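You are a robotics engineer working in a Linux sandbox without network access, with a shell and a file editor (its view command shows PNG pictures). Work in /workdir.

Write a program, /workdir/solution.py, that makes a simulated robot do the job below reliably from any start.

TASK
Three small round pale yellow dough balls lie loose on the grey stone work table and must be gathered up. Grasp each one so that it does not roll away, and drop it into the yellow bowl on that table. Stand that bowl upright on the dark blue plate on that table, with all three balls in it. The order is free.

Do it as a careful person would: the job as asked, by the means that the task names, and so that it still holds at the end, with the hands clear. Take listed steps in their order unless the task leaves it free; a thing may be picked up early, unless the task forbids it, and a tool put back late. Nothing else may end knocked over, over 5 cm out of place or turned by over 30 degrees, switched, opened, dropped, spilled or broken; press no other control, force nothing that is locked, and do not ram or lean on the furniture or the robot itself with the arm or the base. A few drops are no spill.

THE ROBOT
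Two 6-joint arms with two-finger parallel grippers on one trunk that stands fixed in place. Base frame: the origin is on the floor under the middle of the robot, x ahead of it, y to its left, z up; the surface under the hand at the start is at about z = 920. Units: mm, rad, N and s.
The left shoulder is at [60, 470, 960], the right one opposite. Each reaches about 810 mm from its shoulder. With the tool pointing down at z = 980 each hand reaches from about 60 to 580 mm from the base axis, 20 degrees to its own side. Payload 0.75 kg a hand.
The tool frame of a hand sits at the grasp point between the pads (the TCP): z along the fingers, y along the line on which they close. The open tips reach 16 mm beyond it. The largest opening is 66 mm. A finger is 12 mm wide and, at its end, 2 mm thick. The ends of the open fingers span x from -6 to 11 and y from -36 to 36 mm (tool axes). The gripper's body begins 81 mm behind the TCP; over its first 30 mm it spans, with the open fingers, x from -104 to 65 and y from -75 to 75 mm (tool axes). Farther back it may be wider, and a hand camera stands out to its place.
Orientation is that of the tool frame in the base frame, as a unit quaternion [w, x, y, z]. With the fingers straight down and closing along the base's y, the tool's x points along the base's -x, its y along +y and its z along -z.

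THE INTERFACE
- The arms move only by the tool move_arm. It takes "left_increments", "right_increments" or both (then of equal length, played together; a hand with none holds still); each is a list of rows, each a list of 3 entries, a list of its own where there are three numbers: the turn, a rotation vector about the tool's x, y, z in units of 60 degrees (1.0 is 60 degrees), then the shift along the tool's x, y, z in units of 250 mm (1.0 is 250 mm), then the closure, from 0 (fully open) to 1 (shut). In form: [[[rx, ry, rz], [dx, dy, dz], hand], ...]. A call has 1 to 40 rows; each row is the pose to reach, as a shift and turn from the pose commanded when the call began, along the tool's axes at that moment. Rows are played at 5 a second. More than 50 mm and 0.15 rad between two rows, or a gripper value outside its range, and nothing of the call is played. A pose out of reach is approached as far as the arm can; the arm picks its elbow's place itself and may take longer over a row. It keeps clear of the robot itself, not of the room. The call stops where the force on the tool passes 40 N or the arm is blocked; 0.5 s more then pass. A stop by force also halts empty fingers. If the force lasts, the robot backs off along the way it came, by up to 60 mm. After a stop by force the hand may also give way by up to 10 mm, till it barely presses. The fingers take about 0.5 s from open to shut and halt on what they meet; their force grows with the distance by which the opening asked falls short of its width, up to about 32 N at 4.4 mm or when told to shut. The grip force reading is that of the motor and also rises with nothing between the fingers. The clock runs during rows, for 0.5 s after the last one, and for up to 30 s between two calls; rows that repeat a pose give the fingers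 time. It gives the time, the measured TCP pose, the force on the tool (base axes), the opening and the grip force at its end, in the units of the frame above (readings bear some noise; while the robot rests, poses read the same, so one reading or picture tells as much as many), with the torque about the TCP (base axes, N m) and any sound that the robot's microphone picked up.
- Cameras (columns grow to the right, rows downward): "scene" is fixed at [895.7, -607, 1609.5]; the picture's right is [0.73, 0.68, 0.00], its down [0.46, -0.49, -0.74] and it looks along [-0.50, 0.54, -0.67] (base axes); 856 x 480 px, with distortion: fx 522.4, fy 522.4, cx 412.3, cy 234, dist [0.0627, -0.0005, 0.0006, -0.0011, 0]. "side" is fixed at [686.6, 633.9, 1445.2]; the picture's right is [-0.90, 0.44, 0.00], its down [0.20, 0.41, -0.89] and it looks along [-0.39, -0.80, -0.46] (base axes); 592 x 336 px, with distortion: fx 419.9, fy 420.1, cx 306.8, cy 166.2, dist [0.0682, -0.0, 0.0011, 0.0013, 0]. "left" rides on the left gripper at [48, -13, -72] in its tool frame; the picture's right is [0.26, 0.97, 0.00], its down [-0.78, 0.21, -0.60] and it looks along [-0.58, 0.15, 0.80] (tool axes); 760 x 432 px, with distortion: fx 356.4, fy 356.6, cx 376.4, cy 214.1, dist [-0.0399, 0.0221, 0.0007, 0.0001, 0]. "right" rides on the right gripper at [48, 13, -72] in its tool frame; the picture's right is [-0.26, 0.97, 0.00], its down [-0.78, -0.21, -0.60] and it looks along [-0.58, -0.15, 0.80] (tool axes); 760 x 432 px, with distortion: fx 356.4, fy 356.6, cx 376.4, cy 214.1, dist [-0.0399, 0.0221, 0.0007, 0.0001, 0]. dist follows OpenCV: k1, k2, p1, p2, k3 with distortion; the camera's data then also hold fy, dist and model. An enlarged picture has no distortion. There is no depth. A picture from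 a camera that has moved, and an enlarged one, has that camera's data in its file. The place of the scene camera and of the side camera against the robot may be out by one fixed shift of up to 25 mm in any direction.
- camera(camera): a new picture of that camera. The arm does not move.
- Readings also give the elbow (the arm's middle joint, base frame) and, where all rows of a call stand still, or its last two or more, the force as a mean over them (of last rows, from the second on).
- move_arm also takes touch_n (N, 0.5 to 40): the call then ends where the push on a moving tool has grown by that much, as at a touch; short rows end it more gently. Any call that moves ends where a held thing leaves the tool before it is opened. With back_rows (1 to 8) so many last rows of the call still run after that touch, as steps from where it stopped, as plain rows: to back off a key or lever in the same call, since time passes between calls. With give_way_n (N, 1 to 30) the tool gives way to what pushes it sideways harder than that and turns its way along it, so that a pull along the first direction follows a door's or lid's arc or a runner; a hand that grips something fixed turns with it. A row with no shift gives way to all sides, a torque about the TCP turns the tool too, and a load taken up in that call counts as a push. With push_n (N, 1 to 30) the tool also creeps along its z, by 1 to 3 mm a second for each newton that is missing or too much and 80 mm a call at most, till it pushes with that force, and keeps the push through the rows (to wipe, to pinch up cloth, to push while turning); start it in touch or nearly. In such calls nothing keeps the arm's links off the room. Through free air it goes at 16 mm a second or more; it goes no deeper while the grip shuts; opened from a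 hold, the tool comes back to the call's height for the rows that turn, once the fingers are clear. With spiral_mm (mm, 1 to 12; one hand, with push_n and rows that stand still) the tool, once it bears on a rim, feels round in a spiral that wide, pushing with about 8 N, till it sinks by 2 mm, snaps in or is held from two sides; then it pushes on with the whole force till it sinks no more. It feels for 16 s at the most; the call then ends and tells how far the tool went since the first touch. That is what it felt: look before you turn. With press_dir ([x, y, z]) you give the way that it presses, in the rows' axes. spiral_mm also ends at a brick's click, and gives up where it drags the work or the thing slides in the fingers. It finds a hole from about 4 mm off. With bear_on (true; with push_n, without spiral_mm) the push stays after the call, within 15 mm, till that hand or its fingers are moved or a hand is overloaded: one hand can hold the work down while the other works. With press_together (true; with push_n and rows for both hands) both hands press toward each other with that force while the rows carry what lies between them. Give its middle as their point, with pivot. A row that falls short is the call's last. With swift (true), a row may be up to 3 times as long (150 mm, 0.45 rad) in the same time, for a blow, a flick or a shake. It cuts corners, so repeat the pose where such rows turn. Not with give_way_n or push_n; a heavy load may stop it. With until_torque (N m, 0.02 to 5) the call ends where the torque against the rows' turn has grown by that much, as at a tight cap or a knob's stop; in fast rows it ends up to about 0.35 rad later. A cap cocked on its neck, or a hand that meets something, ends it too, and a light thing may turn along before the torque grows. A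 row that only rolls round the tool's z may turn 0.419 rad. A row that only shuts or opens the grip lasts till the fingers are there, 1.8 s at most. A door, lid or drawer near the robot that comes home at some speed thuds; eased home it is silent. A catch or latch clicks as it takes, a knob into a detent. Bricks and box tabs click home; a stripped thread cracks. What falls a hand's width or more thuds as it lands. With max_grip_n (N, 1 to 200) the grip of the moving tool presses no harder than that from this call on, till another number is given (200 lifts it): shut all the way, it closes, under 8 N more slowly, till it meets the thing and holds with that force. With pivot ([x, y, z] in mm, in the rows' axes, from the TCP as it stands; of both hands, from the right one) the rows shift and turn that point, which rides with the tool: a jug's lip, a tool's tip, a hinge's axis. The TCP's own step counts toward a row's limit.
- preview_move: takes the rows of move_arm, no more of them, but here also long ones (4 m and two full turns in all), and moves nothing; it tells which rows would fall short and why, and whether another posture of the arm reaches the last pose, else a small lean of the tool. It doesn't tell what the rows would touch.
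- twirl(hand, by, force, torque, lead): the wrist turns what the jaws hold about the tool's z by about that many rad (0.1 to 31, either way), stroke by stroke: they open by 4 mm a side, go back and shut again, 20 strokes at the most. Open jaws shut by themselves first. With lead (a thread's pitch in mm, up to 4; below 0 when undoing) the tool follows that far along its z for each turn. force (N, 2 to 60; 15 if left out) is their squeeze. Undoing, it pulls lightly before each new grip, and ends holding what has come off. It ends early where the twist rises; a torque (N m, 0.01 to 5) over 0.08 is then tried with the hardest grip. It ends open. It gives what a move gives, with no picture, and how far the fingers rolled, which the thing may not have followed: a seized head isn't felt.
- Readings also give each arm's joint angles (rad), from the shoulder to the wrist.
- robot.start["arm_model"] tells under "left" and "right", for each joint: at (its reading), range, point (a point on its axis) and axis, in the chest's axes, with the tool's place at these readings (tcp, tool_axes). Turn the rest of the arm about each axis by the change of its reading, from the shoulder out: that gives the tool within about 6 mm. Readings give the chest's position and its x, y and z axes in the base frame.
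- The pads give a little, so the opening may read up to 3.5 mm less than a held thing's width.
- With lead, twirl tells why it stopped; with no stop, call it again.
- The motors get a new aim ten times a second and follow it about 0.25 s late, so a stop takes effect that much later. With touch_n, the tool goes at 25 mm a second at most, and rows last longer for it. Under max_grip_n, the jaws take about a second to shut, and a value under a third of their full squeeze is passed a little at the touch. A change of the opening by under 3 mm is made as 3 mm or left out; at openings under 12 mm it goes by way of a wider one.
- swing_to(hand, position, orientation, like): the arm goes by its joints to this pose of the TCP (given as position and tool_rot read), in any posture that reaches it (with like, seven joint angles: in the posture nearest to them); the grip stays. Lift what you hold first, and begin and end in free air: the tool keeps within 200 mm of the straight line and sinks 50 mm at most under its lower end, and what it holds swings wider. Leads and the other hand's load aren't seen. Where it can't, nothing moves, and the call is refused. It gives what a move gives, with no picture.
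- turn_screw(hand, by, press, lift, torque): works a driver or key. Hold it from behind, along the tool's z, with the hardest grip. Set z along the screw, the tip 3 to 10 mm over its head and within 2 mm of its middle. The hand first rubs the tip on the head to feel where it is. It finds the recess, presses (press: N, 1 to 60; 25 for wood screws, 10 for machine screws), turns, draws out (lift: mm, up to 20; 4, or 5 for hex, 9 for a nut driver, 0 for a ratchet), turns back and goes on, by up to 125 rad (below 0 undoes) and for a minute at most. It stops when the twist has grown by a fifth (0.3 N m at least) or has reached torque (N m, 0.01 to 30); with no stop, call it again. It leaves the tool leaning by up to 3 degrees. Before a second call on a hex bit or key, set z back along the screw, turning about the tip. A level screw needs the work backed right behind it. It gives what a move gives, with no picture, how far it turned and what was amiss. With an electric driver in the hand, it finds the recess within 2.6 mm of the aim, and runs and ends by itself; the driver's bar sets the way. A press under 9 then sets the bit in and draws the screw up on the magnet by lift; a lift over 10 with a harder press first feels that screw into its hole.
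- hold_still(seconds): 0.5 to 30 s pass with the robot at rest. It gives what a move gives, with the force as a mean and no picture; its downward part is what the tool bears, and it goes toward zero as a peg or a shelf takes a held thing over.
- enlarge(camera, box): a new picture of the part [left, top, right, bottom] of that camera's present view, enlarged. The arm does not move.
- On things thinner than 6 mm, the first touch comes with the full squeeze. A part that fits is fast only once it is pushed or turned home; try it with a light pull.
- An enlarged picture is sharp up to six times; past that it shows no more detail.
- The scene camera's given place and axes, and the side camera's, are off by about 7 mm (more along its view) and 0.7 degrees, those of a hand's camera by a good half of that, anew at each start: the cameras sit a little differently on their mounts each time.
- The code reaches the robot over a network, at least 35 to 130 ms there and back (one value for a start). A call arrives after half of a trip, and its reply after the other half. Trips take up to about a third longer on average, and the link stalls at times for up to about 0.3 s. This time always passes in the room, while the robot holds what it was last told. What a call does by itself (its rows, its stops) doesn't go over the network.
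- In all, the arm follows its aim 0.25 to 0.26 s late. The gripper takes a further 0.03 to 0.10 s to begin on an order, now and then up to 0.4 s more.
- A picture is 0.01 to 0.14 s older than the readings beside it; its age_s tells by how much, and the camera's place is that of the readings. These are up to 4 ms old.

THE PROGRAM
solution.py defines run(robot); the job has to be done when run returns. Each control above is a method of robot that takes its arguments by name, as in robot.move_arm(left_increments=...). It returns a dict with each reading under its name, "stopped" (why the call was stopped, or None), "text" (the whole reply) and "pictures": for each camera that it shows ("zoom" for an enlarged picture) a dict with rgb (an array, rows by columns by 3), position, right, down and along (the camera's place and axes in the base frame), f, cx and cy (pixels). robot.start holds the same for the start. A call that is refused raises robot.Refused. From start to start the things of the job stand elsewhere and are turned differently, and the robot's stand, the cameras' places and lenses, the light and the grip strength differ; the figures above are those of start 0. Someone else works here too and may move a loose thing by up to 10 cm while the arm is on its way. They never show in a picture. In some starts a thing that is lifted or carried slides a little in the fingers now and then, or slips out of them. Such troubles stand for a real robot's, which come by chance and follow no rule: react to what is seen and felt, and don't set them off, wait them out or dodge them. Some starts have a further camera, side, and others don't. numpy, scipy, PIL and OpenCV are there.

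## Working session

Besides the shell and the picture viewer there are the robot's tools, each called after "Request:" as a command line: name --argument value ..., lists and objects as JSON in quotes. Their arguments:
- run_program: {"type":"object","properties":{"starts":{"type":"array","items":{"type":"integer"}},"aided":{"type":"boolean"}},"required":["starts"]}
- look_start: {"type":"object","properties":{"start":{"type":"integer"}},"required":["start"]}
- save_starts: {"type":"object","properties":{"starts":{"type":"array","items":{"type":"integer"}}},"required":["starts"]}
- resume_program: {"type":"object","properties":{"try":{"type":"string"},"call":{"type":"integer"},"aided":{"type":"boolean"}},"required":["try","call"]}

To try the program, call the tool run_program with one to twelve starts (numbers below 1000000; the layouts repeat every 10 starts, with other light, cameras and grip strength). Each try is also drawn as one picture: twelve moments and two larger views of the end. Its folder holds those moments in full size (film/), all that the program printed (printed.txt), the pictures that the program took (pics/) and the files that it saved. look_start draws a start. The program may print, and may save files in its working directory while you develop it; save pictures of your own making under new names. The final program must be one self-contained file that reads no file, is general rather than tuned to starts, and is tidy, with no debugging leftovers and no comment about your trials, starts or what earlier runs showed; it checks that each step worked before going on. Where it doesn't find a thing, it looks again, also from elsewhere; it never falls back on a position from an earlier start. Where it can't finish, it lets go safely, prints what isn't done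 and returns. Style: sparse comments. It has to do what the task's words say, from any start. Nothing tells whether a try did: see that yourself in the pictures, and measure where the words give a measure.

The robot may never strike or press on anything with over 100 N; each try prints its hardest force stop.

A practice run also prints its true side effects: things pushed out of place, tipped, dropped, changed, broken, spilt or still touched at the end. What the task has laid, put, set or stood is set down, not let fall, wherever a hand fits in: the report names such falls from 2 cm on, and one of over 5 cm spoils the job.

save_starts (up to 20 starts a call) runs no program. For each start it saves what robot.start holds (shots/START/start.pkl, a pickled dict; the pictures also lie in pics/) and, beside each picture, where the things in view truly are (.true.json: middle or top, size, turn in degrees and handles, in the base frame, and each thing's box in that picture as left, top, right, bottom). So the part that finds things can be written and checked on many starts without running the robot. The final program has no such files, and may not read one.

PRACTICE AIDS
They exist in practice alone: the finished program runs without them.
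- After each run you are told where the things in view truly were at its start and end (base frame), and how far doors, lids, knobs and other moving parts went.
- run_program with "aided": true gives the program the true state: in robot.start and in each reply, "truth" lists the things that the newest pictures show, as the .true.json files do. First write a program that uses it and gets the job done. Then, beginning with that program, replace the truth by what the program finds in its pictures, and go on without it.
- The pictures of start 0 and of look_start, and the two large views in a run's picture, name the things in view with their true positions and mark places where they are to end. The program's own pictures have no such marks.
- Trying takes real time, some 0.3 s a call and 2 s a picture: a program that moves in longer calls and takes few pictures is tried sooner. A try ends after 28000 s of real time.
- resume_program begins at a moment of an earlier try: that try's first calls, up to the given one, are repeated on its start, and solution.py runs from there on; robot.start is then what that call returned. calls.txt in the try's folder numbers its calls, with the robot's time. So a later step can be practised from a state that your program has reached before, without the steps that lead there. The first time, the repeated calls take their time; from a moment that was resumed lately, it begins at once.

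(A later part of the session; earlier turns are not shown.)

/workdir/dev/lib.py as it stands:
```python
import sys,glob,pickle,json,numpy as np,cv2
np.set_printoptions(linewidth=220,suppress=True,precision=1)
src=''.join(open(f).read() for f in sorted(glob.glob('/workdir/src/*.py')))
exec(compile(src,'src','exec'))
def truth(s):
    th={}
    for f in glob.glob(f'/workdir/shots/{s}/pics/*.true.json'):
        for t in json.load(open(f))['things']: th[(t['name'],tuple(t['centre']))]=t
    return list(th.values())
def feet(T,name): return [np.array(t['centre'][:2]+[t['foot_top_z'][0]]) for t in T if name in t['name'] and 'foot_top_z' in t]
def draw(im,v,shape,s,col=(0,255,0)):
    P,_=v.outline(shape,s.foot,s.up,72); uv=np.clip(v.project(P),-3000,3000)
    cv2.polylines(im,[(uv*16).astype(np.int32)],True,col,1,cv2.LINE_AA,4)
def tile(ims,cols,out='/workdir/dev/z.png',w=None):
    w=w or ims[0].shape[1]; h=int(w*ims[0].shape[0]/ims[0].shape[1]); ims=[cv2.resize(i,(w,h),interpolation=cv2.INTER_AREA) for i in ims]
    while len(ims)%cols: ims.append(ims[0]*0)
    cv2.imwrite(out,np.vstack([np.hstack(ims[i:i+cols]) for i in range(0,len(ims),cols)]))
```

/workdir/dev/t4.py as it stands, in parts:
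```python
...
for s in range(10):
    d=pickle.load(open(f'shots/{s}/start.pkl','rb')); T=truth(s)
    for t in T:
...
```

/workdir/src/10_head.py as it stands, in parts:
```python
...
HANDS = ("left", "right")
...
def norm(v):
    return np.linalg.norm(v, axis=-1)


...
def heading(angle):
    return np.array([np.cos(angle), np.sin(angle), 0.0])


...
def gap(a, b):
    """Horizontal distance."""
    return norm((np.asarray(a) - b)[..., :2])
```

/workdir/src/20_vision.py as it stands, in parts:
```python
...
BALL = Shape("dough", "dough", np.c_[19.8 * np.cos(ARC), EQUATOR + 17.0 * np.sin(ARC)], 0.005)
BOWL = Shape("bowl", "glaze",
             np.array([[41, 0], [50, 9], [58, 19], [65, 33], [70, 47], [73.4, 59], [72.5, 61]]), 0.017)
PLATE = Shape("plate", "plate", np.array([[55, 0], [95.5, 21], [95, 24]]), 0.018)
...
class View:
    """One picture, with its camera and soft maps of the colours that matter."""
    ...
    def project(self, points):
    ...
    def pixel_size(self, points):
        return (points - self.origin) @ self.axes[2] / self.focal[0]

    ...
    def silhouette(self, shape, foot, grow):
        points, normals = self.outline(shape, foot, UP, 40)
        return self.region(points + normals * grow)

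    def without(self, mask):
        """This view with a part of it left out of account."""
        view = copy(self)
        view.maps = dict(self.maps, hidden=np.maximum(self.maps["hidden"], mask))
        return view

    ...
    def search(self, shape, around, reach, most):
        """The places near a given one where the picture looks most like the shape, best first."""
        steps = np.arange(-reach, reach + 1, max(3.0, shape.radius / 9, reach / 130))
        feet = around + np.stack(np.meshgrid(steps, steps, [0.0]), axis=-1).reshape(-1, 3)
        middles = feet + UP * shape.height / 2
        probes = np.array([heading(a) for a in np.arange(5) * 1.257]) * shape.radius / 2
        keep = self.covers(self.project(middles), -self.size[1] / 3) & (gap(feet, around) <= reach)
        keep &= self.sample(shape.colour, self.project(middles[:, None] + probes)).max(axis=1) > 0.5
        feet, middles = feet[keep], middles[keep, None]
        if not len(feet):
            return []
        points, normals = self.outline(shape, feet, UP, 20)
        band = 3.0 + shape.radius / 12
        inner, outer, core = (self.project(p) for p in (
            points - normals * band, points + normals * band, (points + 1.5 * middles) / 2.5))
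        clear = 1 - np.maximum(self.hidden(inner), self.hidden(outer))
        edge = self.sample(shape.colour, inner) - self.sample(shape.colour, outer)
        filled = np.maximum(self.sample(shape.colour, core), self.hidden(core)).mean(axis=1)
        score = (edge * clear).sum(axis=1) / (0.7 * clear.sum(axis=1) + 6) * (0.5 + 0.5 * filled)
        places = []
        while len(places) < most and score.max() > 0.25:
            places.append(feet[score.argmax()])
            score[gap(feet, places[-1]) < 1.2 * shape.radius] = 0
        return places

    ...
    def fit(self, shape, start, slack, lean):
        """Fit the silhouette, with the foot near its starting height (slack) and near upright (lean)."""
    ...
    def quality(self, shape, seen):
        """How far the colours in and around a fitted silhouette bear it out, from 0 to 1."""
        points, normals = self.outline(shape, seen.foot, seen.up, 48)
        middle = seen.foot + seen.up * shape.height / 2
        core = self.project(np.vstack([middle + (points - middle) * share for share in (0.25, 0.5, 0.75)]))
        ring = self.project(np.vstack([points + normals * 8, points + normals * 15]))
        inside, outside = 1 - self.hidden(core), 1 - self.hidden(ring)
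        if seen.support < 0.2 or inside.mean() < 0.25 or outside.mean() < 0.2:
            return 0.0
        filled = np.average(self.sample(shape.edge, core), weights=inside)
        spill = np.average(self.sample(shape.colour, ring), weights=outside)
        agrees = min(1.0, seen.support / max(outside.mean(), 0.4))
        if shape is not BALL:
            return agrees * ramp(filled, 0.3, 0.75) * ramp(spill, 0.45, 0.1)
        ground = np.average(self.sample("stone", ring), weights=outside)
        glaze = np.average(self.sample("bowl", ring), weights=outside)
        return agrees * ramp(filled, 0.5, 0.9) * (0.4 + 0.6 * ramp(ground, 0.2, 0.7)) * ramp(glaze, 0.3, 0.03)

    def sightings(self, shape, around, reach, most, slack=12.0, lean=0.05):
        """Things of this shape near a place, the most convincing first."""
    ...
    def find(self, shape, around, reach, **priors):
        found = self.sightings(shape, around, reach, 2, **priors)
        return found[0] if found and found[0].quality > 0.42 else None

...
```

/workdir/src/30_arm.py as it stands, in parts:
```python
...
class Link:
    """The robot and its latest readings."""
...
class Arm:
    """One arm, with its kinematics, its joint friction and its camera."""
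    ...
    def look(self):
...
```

View /workdir/runs/006_start0/film.png

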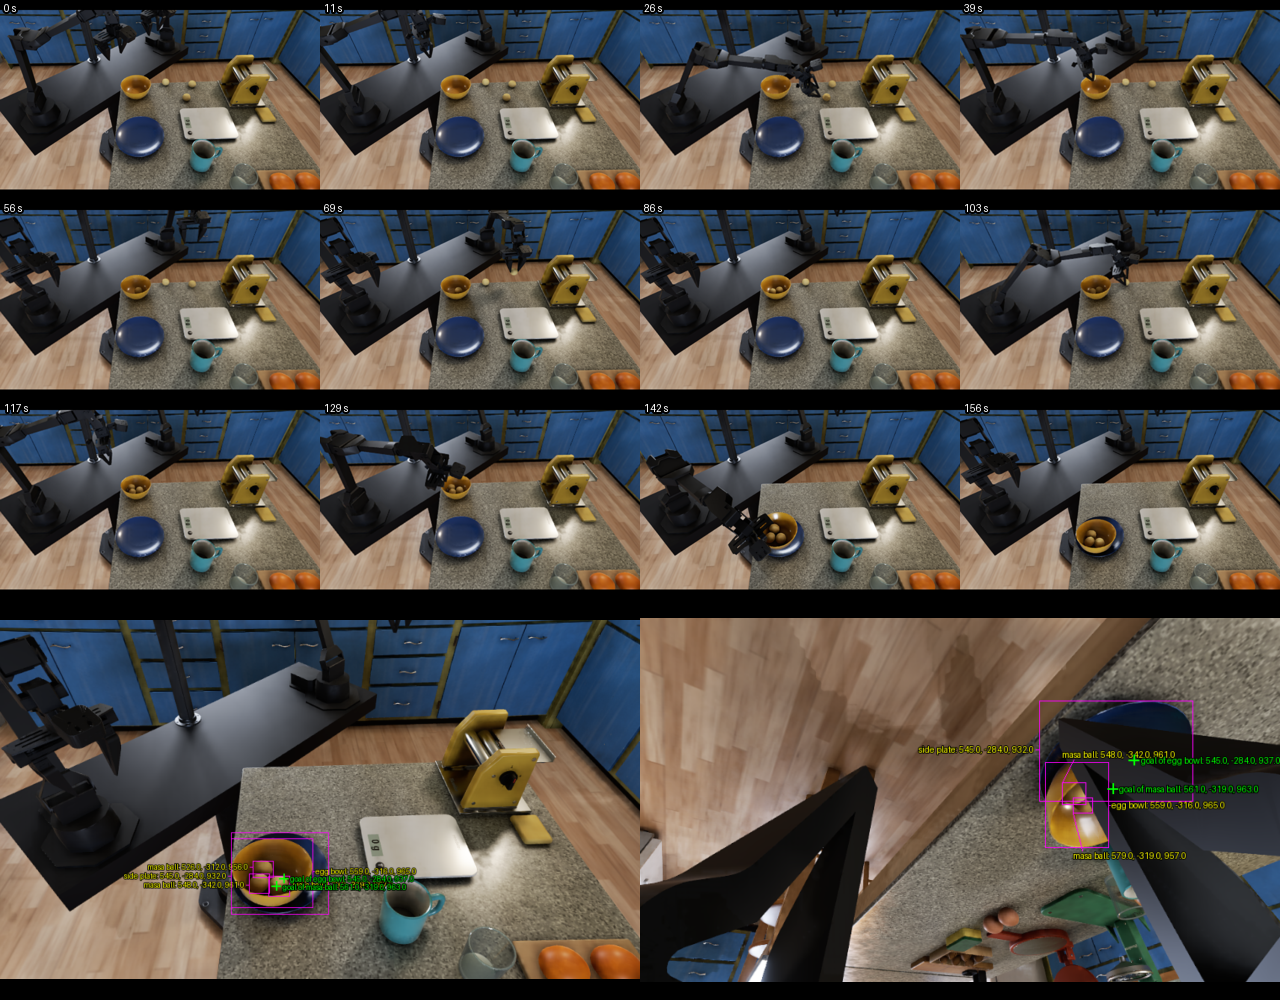

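```bash
cd /workdir; cat runs/006_start0/printed.txt | head -150
```

```text
== survey after #0 t=0
   #1 left go [ 310.1  470.  1160. ] miss [-3.   0.3  1.6] 0.6deg tilt 10 w 65.9 F [ 9.9 -1.1  9.8]
   #2 right go [ 310.1 -470.  1160. ] miss [-1.1 -0.2  2. ] 0.7deg tilt 10 w 65.9 F [ 9.9  1.9 11.8]
      #3 camera {'camera': 'scene'}
      scene bowl [281.9 -82.4 920. ] d [-238.1  -82.4    0. ] q 1.00 sup 0.90 lean 2 err [-54.1  20.6   0. ]
      scene plate [ 509.5 -277.3  920. ] d [ -10.5 -277.3    0. ] q 0.84 sup 0.72 lean 4 err [-35.5   6.7   0. ]
      loose [511.3  54. ] q1.00 [468.6 167.4] q0.75 [349.9  78.9] q0.38 inside shift [0. 0.]
== register after #3 t=7
   #4 right go [ 237.2 -160.5 1150. ] miss [ 1.6 -0.1 -2.3] 0.3deg tilt 10 w 65.9 F [ -6.3 -12.7 -13.1]
      #5 camera {'camera': 'right'}
      #6 camera {'camera': 'scene'}
      scene bowl [281.9 -82.5 920. ] d [-0.  -0.1  0. ] q 0.96 sup 0.88 lean 2 err [-54.1  20.5   0. ]
      scene plate [ 509.6 -277.4  920. ] d [ 0.  -0.1  0. ] q 0.83 sup 0.72 lean 4 err [-35.4   6.6   0. ]
      loose [511.   54.3] q1.00 [468.6 167.4] q0.73 [349.9  79. ] q0.43 inside shift [0. 0.]
      hand bowl [ 345.3 -117.4  925.3] d [ 63.4 -34.9   5.3] q 0.96 sup 0.85 lean 2 err [  9.3 -14.4   5.3]
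== survey after #6 t=11
   #7 right go [ 310.1 -470.  1160. ] miss [-0.8  1.7  1.7] 0.2deg tilt 10 w 65.9 F [-10.3   1.4 -10.6]
      #8 camera {'camera': 'scene'}
      scene bowl [ 345.5 -117.6  920. ] d [ 0.1 -0.2  0. ] q 0.99 sup 0.90 lean 2 err [  9.5 -14.6   0. ]
      scene plate [ 573.  -312.2  920. ] d [-0.  0.  0.] q 0.84 sup 0.72 lean 4 err [ 28.  -28.2   0. ]
      loose [574.4  19.6] q1.00 [532.  132.9] q0.73 [412.8  44.8] q0.37 inside shift [ 63.4 -34.9]
== pick_ball after #8 t=15 right [574.4  19.6 920. ]
   #9 right go [ 509.2  -42.5 1150. ] miss [-93.  -88.6  -3.3] 0.5deg tilt 10 w 65.9 F [-20.  -20.5 -20.4]
      #10 camera {'camera': 'right'}
      hand ball [560.3   8.5 926.1] d [-14.1 -11.    6.1] q 0.76 sup 0.76 lean 1 err [  8.3 -21.5   6.1]
   #11 right opening (60.0,) {} -> 60.1 grip 0.1
   #12 right go [ 482.   -66.4 1013.4] miss [-1.3 -1.9 -1.4] 0.1deg tilt 44 w 60.1 F [4.2 2.3 7.4]
      #13 camera {'camera': 'right'}
      hand ball [550.4  31.6 918.6] d [-9.9 23.1 -7.5] q 0.90 sup 0.89 lean 1 err [-1.6  1.6 -1.4]
   #14 right go [517.8   0.4 983.6] miss [ 0.4 -1.3 -2.5] 0.4deg tilt 44 w 60.1 F [-18.1 -19.7  -4.6]
      #15 camera {'camera': 'right'}
      hand ball [550.6  33.5 918.7] d [0.2 2.  0.1] q 0.97 sup 0.92 lean 0 err [-1.4  3.5 -1.3]
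   #16 right go [535.6  19.2 958.6] miss [ 0.4 -0.5 -1.2] 0.3deg tilt 44 w 60.1 F [-20.4 -20.7  -4.3]
      #17 camera {'camera': 'right'}
      hand ball [550.4  34.2 918.8] d [-0.2  0.7  0.1] q 1.00 sup 0.94 lean 0 err [-1.6  4.2 -1.2]
   #18 right go [548.   31.9 940.7] miss [-0.6  0.1  0. ] 0.2deg tilt 44 w 60.1 F [-22.6 -23.8  -4.1]
      #19 camera {'camera': 'right'}
      hand ball [550.5  35.  918.8] d [ 0.1  0.8 -0. ] q 0.90 sup 0.76 lean 0 err [-1.5  5.  -1.2]
   #20 right opening (0,) {'force': 4.0} -> 37.8 grip 4.4
   #21 right go [ 535.4   21.2 1025. ] miss [ 0.4  0.4 -0.4] 0.2deg tilt 44 w 37.8 F [-10.6 -12.1  -2.6]
== drop_ball after #21 t=34 right
      #22 camera {'camera': 'scene'}
      scene bowl [ 331.1 -128.3  920. ] d [-0.3  0.3  0. ] q 0.92 sup 0.83 lean 2 err [ -4.9 -25.3   0. ]
      scene plate [ 558.8 -323.2  920. ] d [-0.1  0.1  0. ] q 0.81 sup 0.71 lean 4 err [ 13.8 -39.2   0. ]
      loose [517.8 122. ] q0.49 [401.1  29.6] q0.36 inside shift [ 49.4 -45.9]
   #23 right go [ 336.2 -121.8 1035. ] miss [0.1 1.  3.7] 0.5deg tilt 16 w 37.8 F [ 8.4 12.4  2. ]
      #24 camera {'camera': 'right'}
      hand bowl [ 340.6 -106.1  919.9] d [ 9.5 22.2 -0.1] q 0.90 sup 0.36 lean 2 err [ 4.6 -3.1 -0.1]
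   #25 right go [353.4 -89.9 958.4] miss [ 1.6 -1.7  0.4] 0.5deg tilt 16 w 37.8 F [2.5 3.  6.4]
      #26 camera {'camera': 'right'}
      hand bowl None near [ 340.6 -106.1  919.9]
   #27 right opening (50.0,) {} -> 49.8 grip 0.1
   #29 right opening (66.0,) {} -> 65.7 grip 0.0
   #30 right go [ 275.2 -198.8 1150. ] miss [-1.  -0.4  0.2] 0.4deg tilt 10 w 65.7 F [ -1.6   0.7 -11.1]
      #31 camera {'camera': 'right'}
== survey after #31 t=48
   #32 right go [ 310.1 -470.  1160. ] miss [-2.3  1.4  3.5] 0.3deg tilt 10 w 65.7 F [-5.9  1.3 -6.1]
      #33 camera {'camera': 'scene'}
      scene bowl [ 331.3 -128.4  920. ] d [ 0.2 -0.1  0. ] q 0.95 sup 0.86 lean 2 err [ -4.7 -25.4   0. ]
      scene plate [ 558.9 -323.2  920. ] d [ 0.1 -0.   0. ] q 0.83 sup 0.72 lean 4 err [ 13.9 -39.2   0. ]
      loose [518.1 121.4] q0.76 [399.   32.9] q0.37 inside [14. 14.] shift [ 49.4 -45.9]
== pick_ball after #33 t=50 left [518.1 121.4 920. ]
   #34 left go [ 446.5  175.9 1150. ] miss [ 2.  -0.4 -1.7] 0.2deg tilt 10 w 65.9 F [-18.   13.5 -16.4]
      #35 camera {'camera': 'left'}
      hand ball [508.3 138.5 936.8] d [-9.8 17.1 16.8] q 0.97 sup 0.97 lean 1 err [-5.7  3.5 16.8]
   #36 left opening (60.0,) {} -> 60.1 grip 0.1
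   #37 left go [ 465.6  170.  1070.4] miss [-0.7 -1.1 -3.3] 0.5deg tilt 12 w 60.1 F [ 18.4 -15.5   8.2]
      #38 camera {'camera': 'left'}
      hand ball [509.8 137.3 929.8] d [ 1.5 -1.3 -7. ] q 0.93 sup 0.93 lean 1 err [-4.2  2.3  9.8]
   #39 left go [ 500.8  143.9 1011. ] miss [0.1 0.6 0.4] 0.2deg tilt 12 w 60.1 F [-17.3  11.1  -5.3]
      #40 camera {'camera': 'left'}
      hand ball [513.2 135.7 924.7] d [ 3.4 -1.6 -5.1] q 0.93 sup 0.93 lean 1 err [-0.8  0.7  4.7]
   #41 left go [510.  138.  971.6] miss [ 0.2 -0.2 -1. ] 0.2deg tilt 12 w 60.1 F [ 1.9 -1.6  6.4]
      #42 camera {'camera': 'left'}
      hand ball [513.8 134.9 923. ] d [ 0.6 -0.8 -1.6] q 0.98 sup 0.92 lean 2 err [-0.2 -0.1  3. ]
   #44 left go [514.8 134.2 945.5] miss [ 0.5 -0.1  0.7] 0.2deg tilt 12 w 60.1 F [ 0.7 -0.3 -7.3]
      #45 camera {'camera': 'left'}
      hand ball [514.1 134.7 921.7] d [ 0.3 -0.3 -1.3] q 1.00 sup 0.88 lean 1 err [ 0.1 -0.3  1.7]
   #46 left opening (0,) {'force': 4.0} -> 38.0 grip 3.5
   #47 left go [ 511.3  136.8 1025. ] miss [0.5 0.2 2. ] 0.7deg tilt 13 w 38.0 F [-20.   15.2 -10.2]
== drop_ball after #47 t=69 left
      #48 camera {'camera': 'scene'}
      scene bowl [ 321.4 -111.7  920. ] d [-0.  -0.4  0. ] q 1.00 sup 0.93 lean 2 err [-14.6  -8.7   0. ]
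      scene plate [ 549.1 -305.9  920. ] d [-0.   0.1  0. ] q 0.82 sup 0.71 lean 4 err [  4.1 -21.9   0. ]
      loose [389.5  49.6] q0.38 inside [14. 14.] shift [ 39.6 -28.8]
   #49 left go [ 318.5 -105.2 1035. ] miss [-0.3  0.3 -1. ] 0.5deg tilt 34 w 38.0 F [-7.9 21.3 -5.8]
      #50 camera {'camera': 'left'}
      hand bowl [ 336.2 -102.2  923.1] d [14.8  9.5  3.1] q 0.80 sup 0.32 lean 1 err [0.2 0.8 3.1]
   #51 left go [ 343.6 -118.6  987.5] miss [-0.2  0.  -0.9] 0.3deg tilt 34 w 38.0 F [-10.7  22.9  -3.7]
      #52 camera {'camera': 'left'}
      hand bowl None near [ 336.2 -102.2  923.1]
   #53 left opening (50.0,) {} -> 50.0 grip 0.0
   #55 left opening (66.0,) {} -> 65.9 grip 0.0
   #56 left go [ 284.6  -29.6 1150. ] miss [-23.8  53.2   1.9] 0.2deg tilt 10 w 65.9 F [ -8.2  17.5 -13.6]
      #57 camera {'camera': 'left'}
== survey after #57 t=82
   #58 left go [ 310.1  470.  1160. ] miss [-1.3 -0.2  2.5] 0.7deg tilt 10 w 65.9 F [ -7.3  -1.8 -11.2]
      #59 camera {'camera': 'scene'}
      scene bowl [ 321.5 -111.4  920. ] d [0.1 0.3 0. ] q 0.95 sup 0.86 lean 2 err [-14.5  -8.4   0. ]
      scene plate [ 549.1 -306.1  920. ] d [ 0.1 -0.2  0. ] q 0.83 sup 0.72 lean 4 err [  4.1 -22.1   0. ]
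      loose [389.1  50.3] q0.33 inside [14. 14.] [  8.  -18.2] shift [ 39.6 -28.8]
== pick_ball after #59 t=86 right [389.1  50.3 920. ]
   #60 right go [ 341.   -25.8 1150. ] miss [-17.  -28.6  -5.6] 0.7deg tilt 10 w 65.7 F [-16.1 -24.  -20.5]
      #61 camera {'camera': 'right'}
      hand ball [411.4  40.3 922. ] d [ 22.4 -10.    2. ] q 0.86 sup 0.86 lean 1 err [ 11.4 -12.7   2. ]
   #62 right opening (60.0,) {} -> 59.8 grip 0.1
   #63 right go [ 342.1    7.3 1042. ] miss [ 0.5 -0.7 -2.2] 0.4deg tilt 24 w 59.8 F [ 0.5 -1.   4.4]
      #64 camera {'camera': 'right'}
      hand ball [401.8  48.9 927.4] d [-9.6  8.6  5.4] q 0.67 sup 0.67 lean 0 err [ 1.8 -4.1  7.4]
   #65 right go [ 379.3   38.2 1004.7] miss [-0.1  0.4 -1.1] 0.2deg tilt 24 w 59.8 F [-15.  -28.2 -10.3]
      #66 camera {'camera': 'right'}
      hand ball [400.6  52.  924.2] d [-1.2  3.1 -3.2] q 0.81 sup 0.81 lean 1 err [ 0.6 -1.   4.2]
   #67 right go [390.9  47.4 969.6] miss [ 0.5  1.2 -0.2] 0.3deg tilt 24 w 59.8 F [ 4.6 10.1  6.1]
      #68 camera {'camera': 'right'}
      hand ball [400.2  53.6 922.3] d [-0.4  1.6 -1.9] q 1.00 sup 0.96 lean 1 err [0.2 0.6 2.3]
   #69 right go [399.7  53.4 944.8] miss [-0.1 -1.  -0.8] 0.3deg tilt 24 w 59.8 F [-14.1 -26.   -3.1]
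      #70 camera {'camera': 'right'}
      hand ball [400.9  54.4 920.7] d [ 0.8  0.8 -1.6] q 0.96 sup 0.75 lean 1 err [0.9 1.4 0.7]
   #71 right opening (0,) {'force': 4.0} -> 37.8 grip 4.8
   #72 right go [ 392.4   48.6 1025. ] miss [-2.9 -3.  -0.2] 0.2deg tilt 24 w 38.2 F [-15.7 -30.  -11.6]
== drop_ball after #72 t=105 right
      #73 camera {'camera': 'scene'}
      scene bowl [ 343.4 -121.4  920. ] d [-0.4 -0.1  0. ] q 0.90 sup 0.82 lean 2 err [  7.4 -18.4   0. ]
      scene plate [ 571.4 -316.2  920. ] d [-0.1  0.   0. ] q 0.83 sup 0.72 lean 4 err [ 26.4 -32.2   0. ]
      loose inside [14. 14.] [  8.  -18.2] shift [ 61.9 -38.8]
   #74 right go [ 323.  -118.5 1035. ] miss [-0.1 -1.2  1.4] 0.3deg tilt 4 w 38.2 F [ 7.5 13.4  2.1]
      #75 camera {'camera': 'right'}
      hand bowl [ 341.  -108.   922.1] d [-2.4 13.5  2.1] q 1.00 sup 0.47 lean 1 err [ 5.  -5.   2.1]
   #76 right go [ 323.5 -103.9  986.3] miss [-0.9 -1.1  0.8] 0.3deg tilt 4 w 38.2 F [3.6 3.  7.2]
      #77 camera {'camera': 'right'}
      hand bowl [ 339.  -106.1  921.2] d [-2.   1.9 -0.9] q 1.00 sup 0.46 lean 1 err [ 3.  -3.1  1.2]
   #78 right opening (50.0,) {} -> 50.4 grip 0.1
   #80 right opening (66.0,) {} -> 65.9 grip 0.3
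   #81 right go [ 286.7 -191.3 1150. ] miss [ 0.7 -1.9  0.6] 0.5deg tilt 10 w 65.9 F [ -2.4  -0.7 -11.1]
      #82 camera {'camera': 'right'}
== survey after #82 t=117
   #83 right go [ 310.1 -470.  1160. ] miss [-1.7  0.6  3.4] 0.6deg tilt 10 w 65.9 F [9.  1.3 6.9]
      #84 camera {'camera': 'scene'}
      scene bowl [ 343.7 -121.3  920. ] d [0.3 0.2 0. ] q 0.94 sup 0.85 lean 2 err [  7.7 -18.3   0. ]
      scene plate [ 571.5 -316.2  920. ] d [0. 0. 0.] q 0.83 sup 0.72 lean 4 err [ 26.5 -32.2   0. ]
      loose inside [14. 14.] [  8.  -18.2] [-20.6   2.1] shift [ 61.9 -38.8]
== survey after #84 t=120
      #85 camera {'camera': 'scene'}
      scene bowl [ 343.6 -121.3  920. ] d [-0.1 -0.   0. ] q 0.92 sup 0.83 lean 2 err [  7.6 -18.3   0. ]
      scene plate [ 571.5 -316.1  920. ] d [0.  0.1 0. ] q 0.84 sup 0.72 lean 4 err [ 26.5 -32.1   0. ]
      loose inside [14. 14.] [  8.  -18.2] [-20.6   2.1] shift [ 61.9 -38.8]
== move_bowl after #85 t=120
   #86 right go [ 286.9 -191.1 1150. ] miss [ 0.  -0.7 -2.7] 0.2deg tilt 10 w 65.9 F [ -8.9 -11.4 -12.9]
      #87 camera {'camera': 'right'}
      hand bowl [ 346.6 -116.4  923. ] d [3.  4.8 3. ] q 0.79 sup 0.72 lean 1 err [ 10.6 -13.4   3. ]
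```

```bash
cd /workdir; ls runs/006_start0/pics | grep png | tr '\n' ' '; python3 - <<'E'
exec(open('dev/lib.py').read())
def P(r,n): return cv2.imread(glob.glob(f'runs/{r}/pics/{n:03d}_*.png')[0])
r='006_start0'
tile([P(r,n) for n in (24,31,57,75,82,94,98,101,102,106,111,113)],3,w=600)
E
```

```text
000_left.png 000_right.png 000_scene.png 000_side.png 004_scene.png 006_right.png 007_scene.png 009_scene.png 012_right.png 015_right.png 018_right.png 020_right.png 022_right.png 026_scene.png 028_right.png 031_right.png 037_right.png 039_scene.png 042_left.png 045_left.png 047_left.png 050_left.png 053_left.png 057_scene.png 059_left.png 062_left.png 068_left.png 070_scene.png 073_right.png 076_right.png 079_right.png 081_right.png 083_right.png 087_scene.png 089_right.png 092_right.png 098_right.png 100_scene.png 101_scene.png 103_right.png 107_right.png 109_right.png 111_right.png 116_right.png 117_scene.png 119_right.png 120_scene.png 124_right.png 130_right.png 132_scene.png Traceback (most recent call last):
  File "<stdin>", line 4, in <module>
  File "<stdin>", line 2, in P
IndexError: list index out of range
```

View /workdir/dev/z.png

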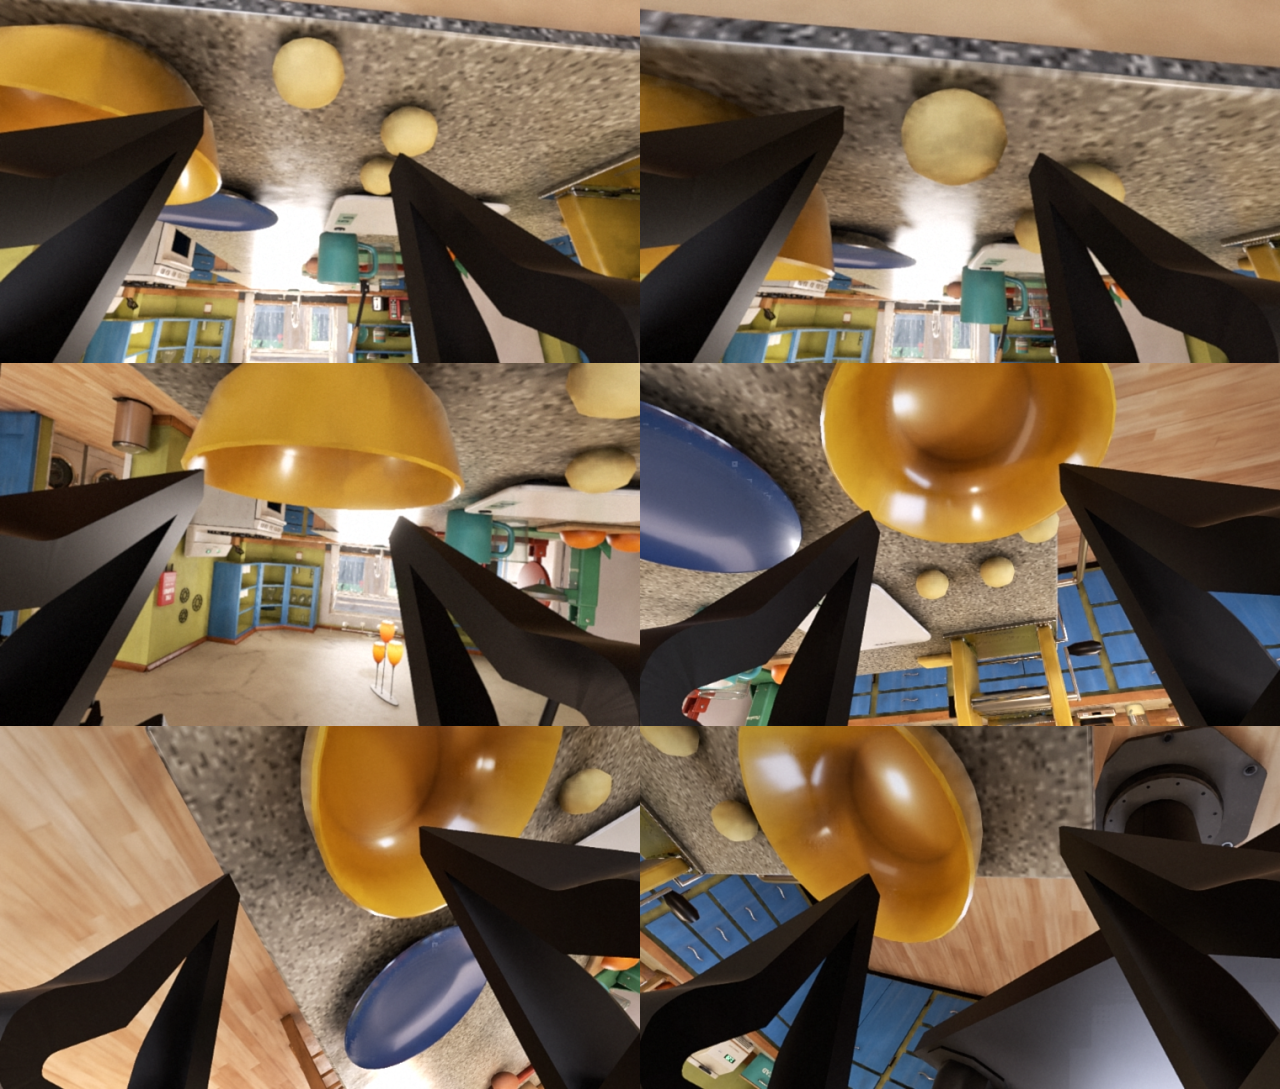

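```bash
cd /workdir; cat >> dev/lib.py <<'E'
import os,types
def load(run):
    """calls: list of (name,args,reply,readings) with rgb filled in"""
    log=pickle.load(open(f'/workdir/runs/{run}/log.pkl','rb'))
    files=[f for f in sorted(glob.glob(f'/workdir/runs/{run}/pics/*.png')) if not os.path.basename(f).startswith('000_')]
    out=[]; last=log[0][2]; k=0
    for c,p in last['pictures'].items():
        f=f'/workdir/runs/{run}/pics/000_{c}.png'
        if os.path.exists(f): p['rgb']=cv2.imread(f)[:,:,::-1].copy()
    for name,args,o in log:
        if 'left_position' in o: last=o
        if name in('camera','enlarge'):
            for c,p in o['pictures'].items(): p['rgb']=cv2.imread(files[k])[:,:,::-1].copy(); p['file']=files[k]; k+=1
        out.append((name,args,o,last))
    return out
def pic(L,n): return list(L[n][2]['pictures'].values())[0]
def bgr(p): return p['rgb'][:,:,::-1].copy()
class Replay:
    def __init__(s,L):
        s.L=L; s.link=Link(types.SimpleNamespace(start=L[0][2])); s.arms={h:Arm(s.link,h) for h in HANDS}
    def view(s,n,shift=0.):
        cam=s.L[n][1]['camera']; p=pic(s.L,n); s.link.readings=s.L[n][3]
        if cam in HANDS:
            s.link.picture=lambda c:p
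            return s.arms[cam].look()
        return View(p,shift,fixed=True)
def label(im,t): cv2.putText(im,str(t),(5,25),0,0.8,(255,255,255),2); return im
E
python3 - <<'E'
exec(open('dev/lib.py').read())
L=load('006_start0')
tile([label(bgr(pic(L,n)),n) for n in (24,31,57,75,82,94,98,101,102,106,111,113)],3,w=600)
E
```

```text
(no output)
```

View /workdir/dev/z.png

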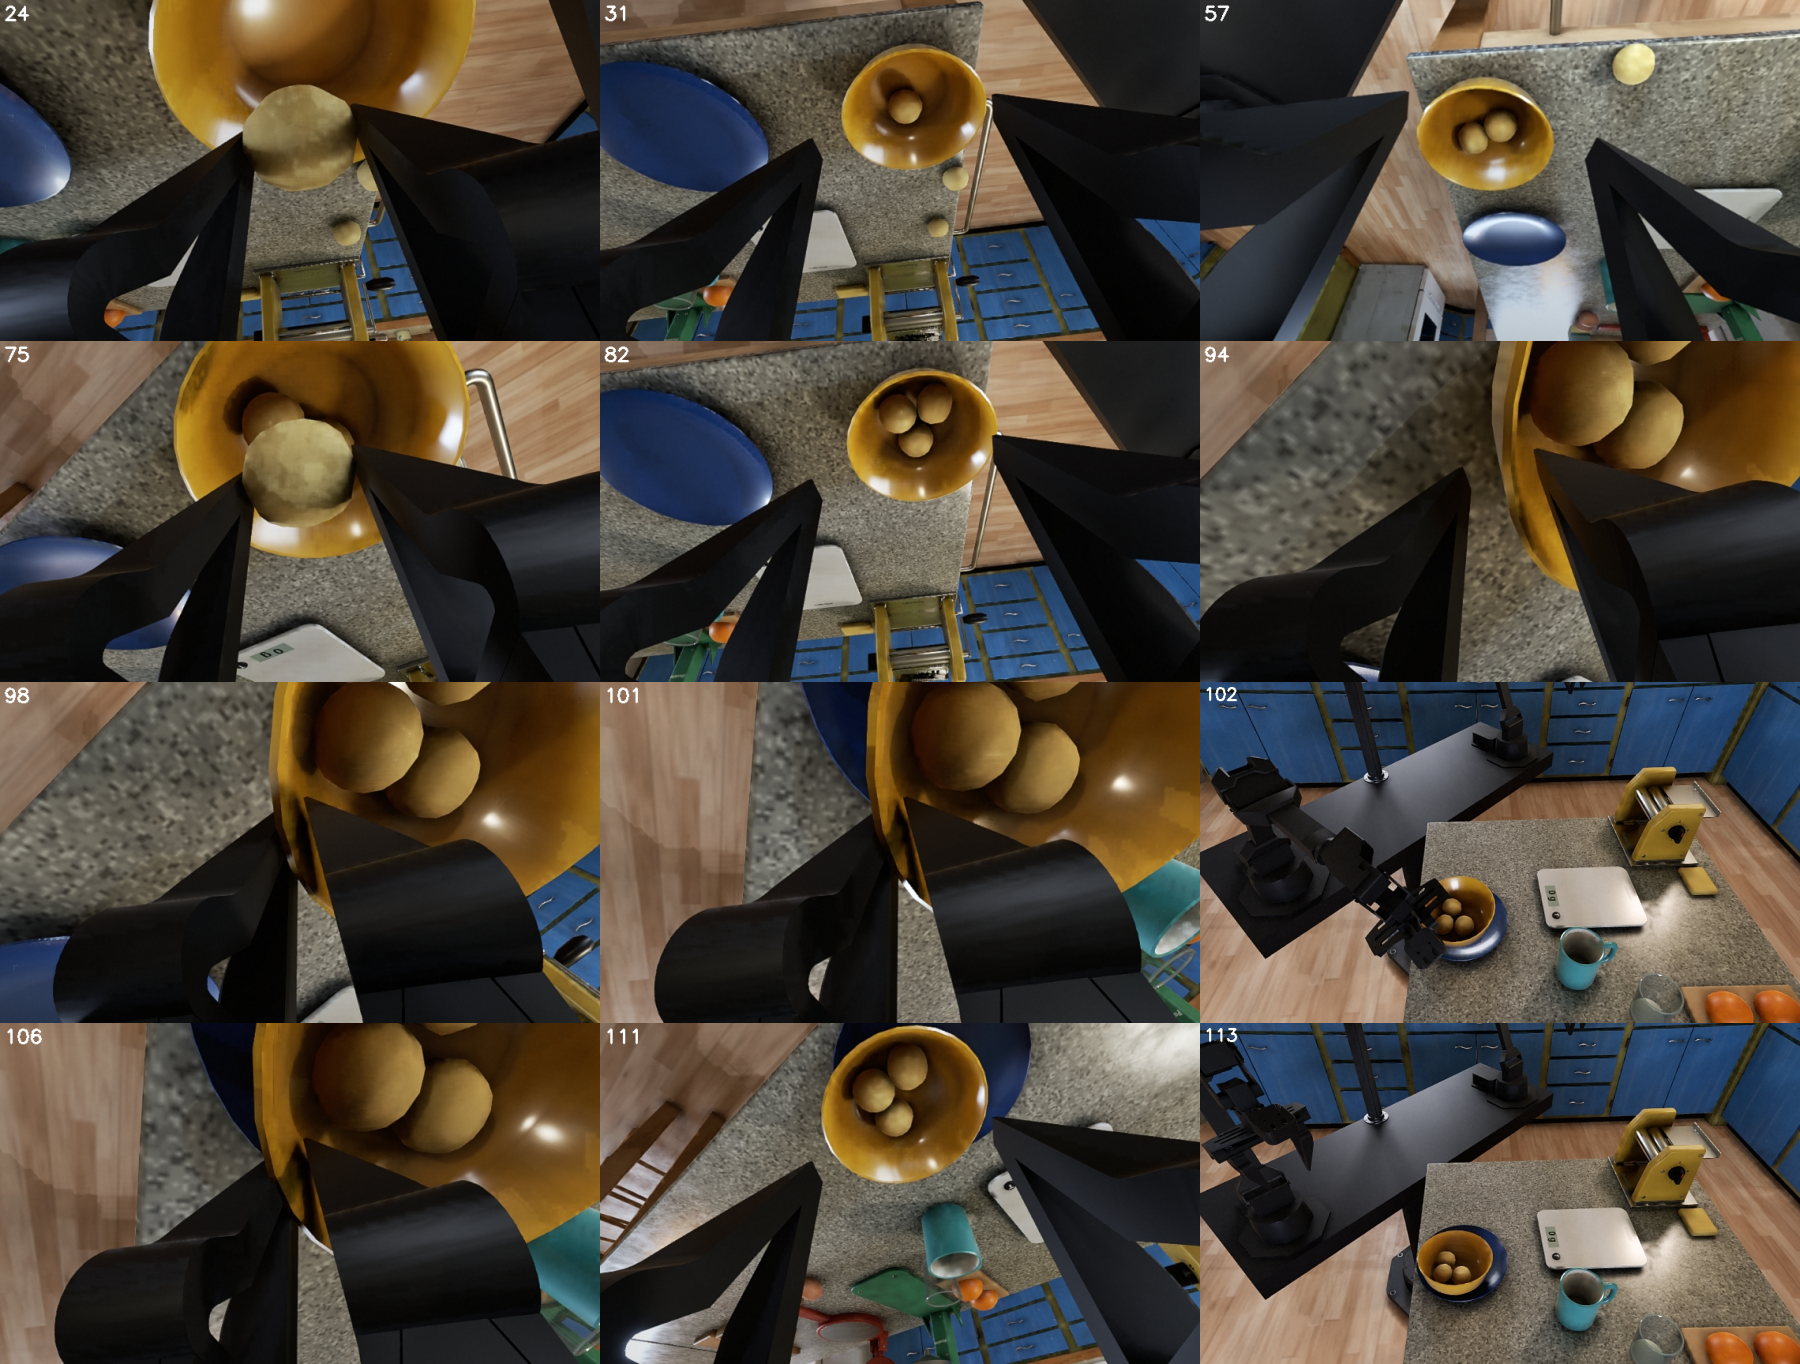

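```bash
cd /workdir; python3 - <<'E'
s=open('src/20_vision.py').read()
s=s.replace("probes = np.array([heading(a) for a in np.arange(5) * 1.257]) * shape.radius / 2","probes = np.array([heading(2.4 * k) * np.sqrt((k + 1) / 12) for k in range(10)]) * shape.radius")
s=s.replace("for share in (0.25, 0.5, 0.75)]))","for share in (0.3, 0.6, 0.82)]))")
s=s.replace("inside.mean() < 0.25 or outside.mean() < 0.2","inside.mean() < 0.12 or outside.mean() < 0.2")
open('src/20_vision.py','w').write(s)
E
cat > dev/t5.py <<'E'
exec(open('dev/lib.py').read())
rng=np.random.default_rng(0); R=[]
for s in range(40):
    d=pickle.load(open(f'shots/{s}/start.pkl','rb')); T=truth(s)
    for t in T:
        if 'foot_top_z' not in t: t['foot_top_z']=[920,0]
    v=View(d['pictures']['scene'],fixed=True); pairs=[]
    for sh,n in ((BOWL,'bowl'),(BALL,'ball'),(PLATE,'plate')):
        for f in feet(T,n):
            c=v.sightings(sh,f,70,3,slack=3 if sh is BALL else 12)
            ref=f if not pairs else f+pairs[0][0]-pairs[0][1]
            if c: pairs.append((min(c,key=lambda b:gap(b.foot,ref)).foot,f))
    dr=lambda p: np.c_[np.eye(2),(p-v.origin)[:2]/-(p-v.origin)[2]]
    out=[]
    for use in (pairs[:1],pairs[:-1]):
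        A=np.vstack([np.diag([1/40,1/40,1/18])]+[dr(p)/5 for p,_ in use]); b=np.r_[np.zeros(3),np.concatenate([((t-p)[:2]+rng.normal(0,3,2))/5 for p,t in use])]
        x=np.linalg.lstsq(A,b,rcond=None)[0]; p,t=pairs[-1]; out.append(norm(p[:2]+dr(p)@x-t[:2]))
    R.append(out)
R=np.array(R); print(np.percentile(R,[50,80,95,100],axis=0))
for run,ns in (('006_start0',(94,98,101,106,99,102,111,113)),('006_start4',(93,97,100,103,98,101,108,110))):
    L=load(run); rp=Replay(L); ims=[]
    for n in ns:
        v=rp.view(n,np.array([50,-25,0]) if run[-1]=='0' else np.array([15,30,0])); T=L[n][2]['truth']; f=feet(T,'bowl')[0]; im=bgr(pic(L,n))
        b=v.find(BOWL,f,60,lean=0.15); p=None
        if b: draw(im,v,BOWL,b)
        pf=np.array([545,-284,920.]) if run[-1]=='0' else np.array([586,-307,920.])
        p=v.without(v.silhouette(BOWL,b.foot if b else f,4)).find(PLATE,pf,120)
        if p: draw(im,v,PLATE,p)
        print(n,v.fixed,f,b and (b.foot-f,np.degrees(b.up[:2]),round(b.quality,2),round(b.support,2)),p and (p.foot-pf,round(p.quality,2),round(p.support,2)))
        ims.append(label(im,n))
tile(ims,3,w=560)
E
python3 dev/t5.py
```

```text
[[ 6.5  4.4]
 [ 9.6  5.9]
 [12.5  7.6]
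 [18.7 10.2]]
94 False [ 336. -103.  920.] None None
98 False [ 331. -108.  954.] None None
101 False [ 563. -309.  954.] (array([21.3, 50.7,  0.5]), array([10.1,  8.5]), np.float64(0.73), np.float64(0.32)) None
106 False [ 562. -307.  921.] (array([24.5, 47.6,  3.4]), array([2.5, 8.6]), np.float64(0.69), np.float64(0.28)) None
99 True [ 331. -108.  955.] (array([-9.2, 10.6,  0. ]), array([  6.9, -11.5]), np.float64(0.66), np.float64(0.36)) (array([ 14.4, -18.3,   0. ]), np.float64(0.81), np.float64(0.71))
102 True [ 563. -309.  954.] (array([ 1.5, -3.1,  0. ]), array([0.6, 2.5]), np.float64(0.56), np.float64(0.42)) None
111 False [ 559. -316.  925.] (array([  4.7, -15. ,   9.7]), array([-3.9,  6.8]), np.float64(0.91), np.float64(0.67)) None
113 True [ 559. -316.  925.] (array([  7.2, -16.4,   0. ]), array([1.2, 3.8]), np.float32(1.0), np.float64(0.74)) None
93 False [ 416. -139.  920.] (array([4.7, 1.2, 2.3]), array([-1.4, -1.4]), np.float64(0.76), np.float64(0.31)) None
97 False [ 419. -138.  960.] None None
100 False [ 585. -304.  962.] None None
103 False [ 588. -306.  927.] None None
98 True [ 419. -138.  960.] (array([-7.4, -1.2,  0. ]), array([ 1.7, -1.9]), np.float32(1.0), np.float64(0.82)) (array([-3.6, -2.2,  0. ]), np.float64(0.77), np.float64(0.72))
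101 True [ 585. -304.  962.] (array([-9.7, -4.5,  0. ]), array([ 0.1, -2.5]), np.float64(0.88), np.float64(0.85)) (array([-3.2, -2.1,  0. ]), np.float64(0.65), np.float64(0.54))
108 False [ 588. -305.  928.] (array([-2.6,  3.7,  2.6]), array([-1.7, -0.9]), np.float64(1.0), np.float64(0.64)) None
110 True [ 588. -305.  928.] (array([-9.9, -7.5,  0. ]), array([-1.1, -0.6]), np.float32(1.0), np.float64(0.83)) None
```

View /workdir/dev/z.png

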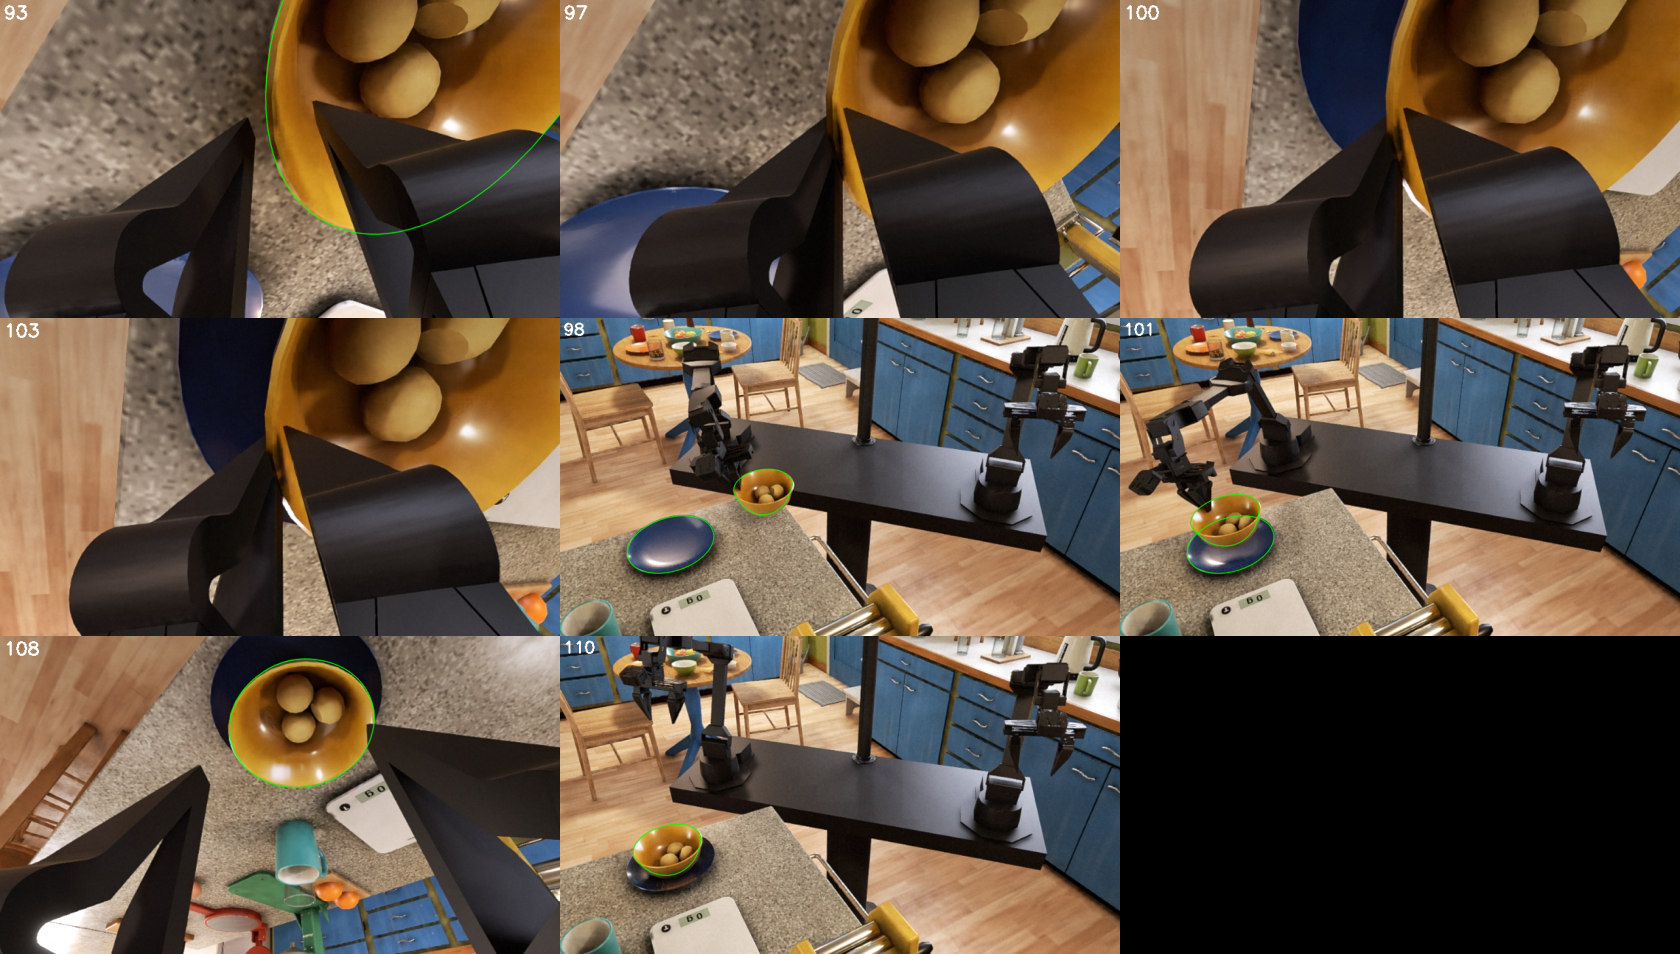

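```bash
cd /workdir; cat > dev/t6.py <<'E'
exec(open('dev/lib.py').read())
ims=[]
for run,ns in (('006_start0',(101,102,111,113)),('006_start4',(100,108,110))):
    L=load(run); rp=Replay(L)
    for n in ns:
        v=rp.view(n,np.array([50,-25,0]) if run[-1]=='0' else np.array([15,30,0])); T=L[n][2]['truth']; f=feet(T,'bowl')[0]; im=bgr(pic(L,n))
        b=v.find(BOWL,f,60,lean=0.15) if n not in(100,101) else None
        pf=np.array([545,-284,920.]) if run[-1]=='0' else np.array([586,-307,920.])
        v2=v.without(v.silhouette(BOWL,b.foot if b else f,4))
        pl=v2.search(PLATE,pf,120,2); print(n,[p-pf for p in pl])
        for q in pl[:1]:
            p=v2.fit(PLATE,q,12,.05)
            if p: print('   ',p.foot-pf,p.support,v2.quality(PLATE,p)); draw(im,v,PLATE,p)
        m=np.dstack([v2.maps['plate'],v2.maps['plate']*0,v2.maps['hidden']])*255
        c=v.project(pf[None])[0].astype(int); r=int(150/v.pixel_size(pf)) if v.fixed else 216
        c=np.clip(c,r,v.size-r)
        for i in (im,m.astype(np.uint8)): ims.append(cv2.resize(i[c[1]-r:c[1]+r,c[0]-r:c[0]+r],(300,300)))
tile(ims,6)
E
python3 dev/t6.py
```

```text
101 [array([  7.3, -13.9,   0. ])]
102 [array([ 28.6, -24.5,   0. ])]
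    [ 21.2 -15.1   2.5] 0.25 0.3383372351527214
111 [array([-13.9, -13.9,   0. ])]
    [  1.7 -12.5  -0.4] 0.19444444444444445 0.0
113 [array([ 28.6, -13.9,   0. ])]
    [ 19.1 -14.3   2.8] 0.3194444444444444 0.29002044048518877
100 [array([ 17.9, -13.9,   0. ])]
    [ 0.9 -2.   0.1] 0.16666666666666666 0.0
108 [array([ 7.3, -3.3,  0. ])]
    [-5.   3.   1.2] 0.19444444444444445 0.0
110 [array([7.3, 7.3, 0. ])]
    [-0.2 -0.6  1.7] 0.2361111111111111 0.0
```

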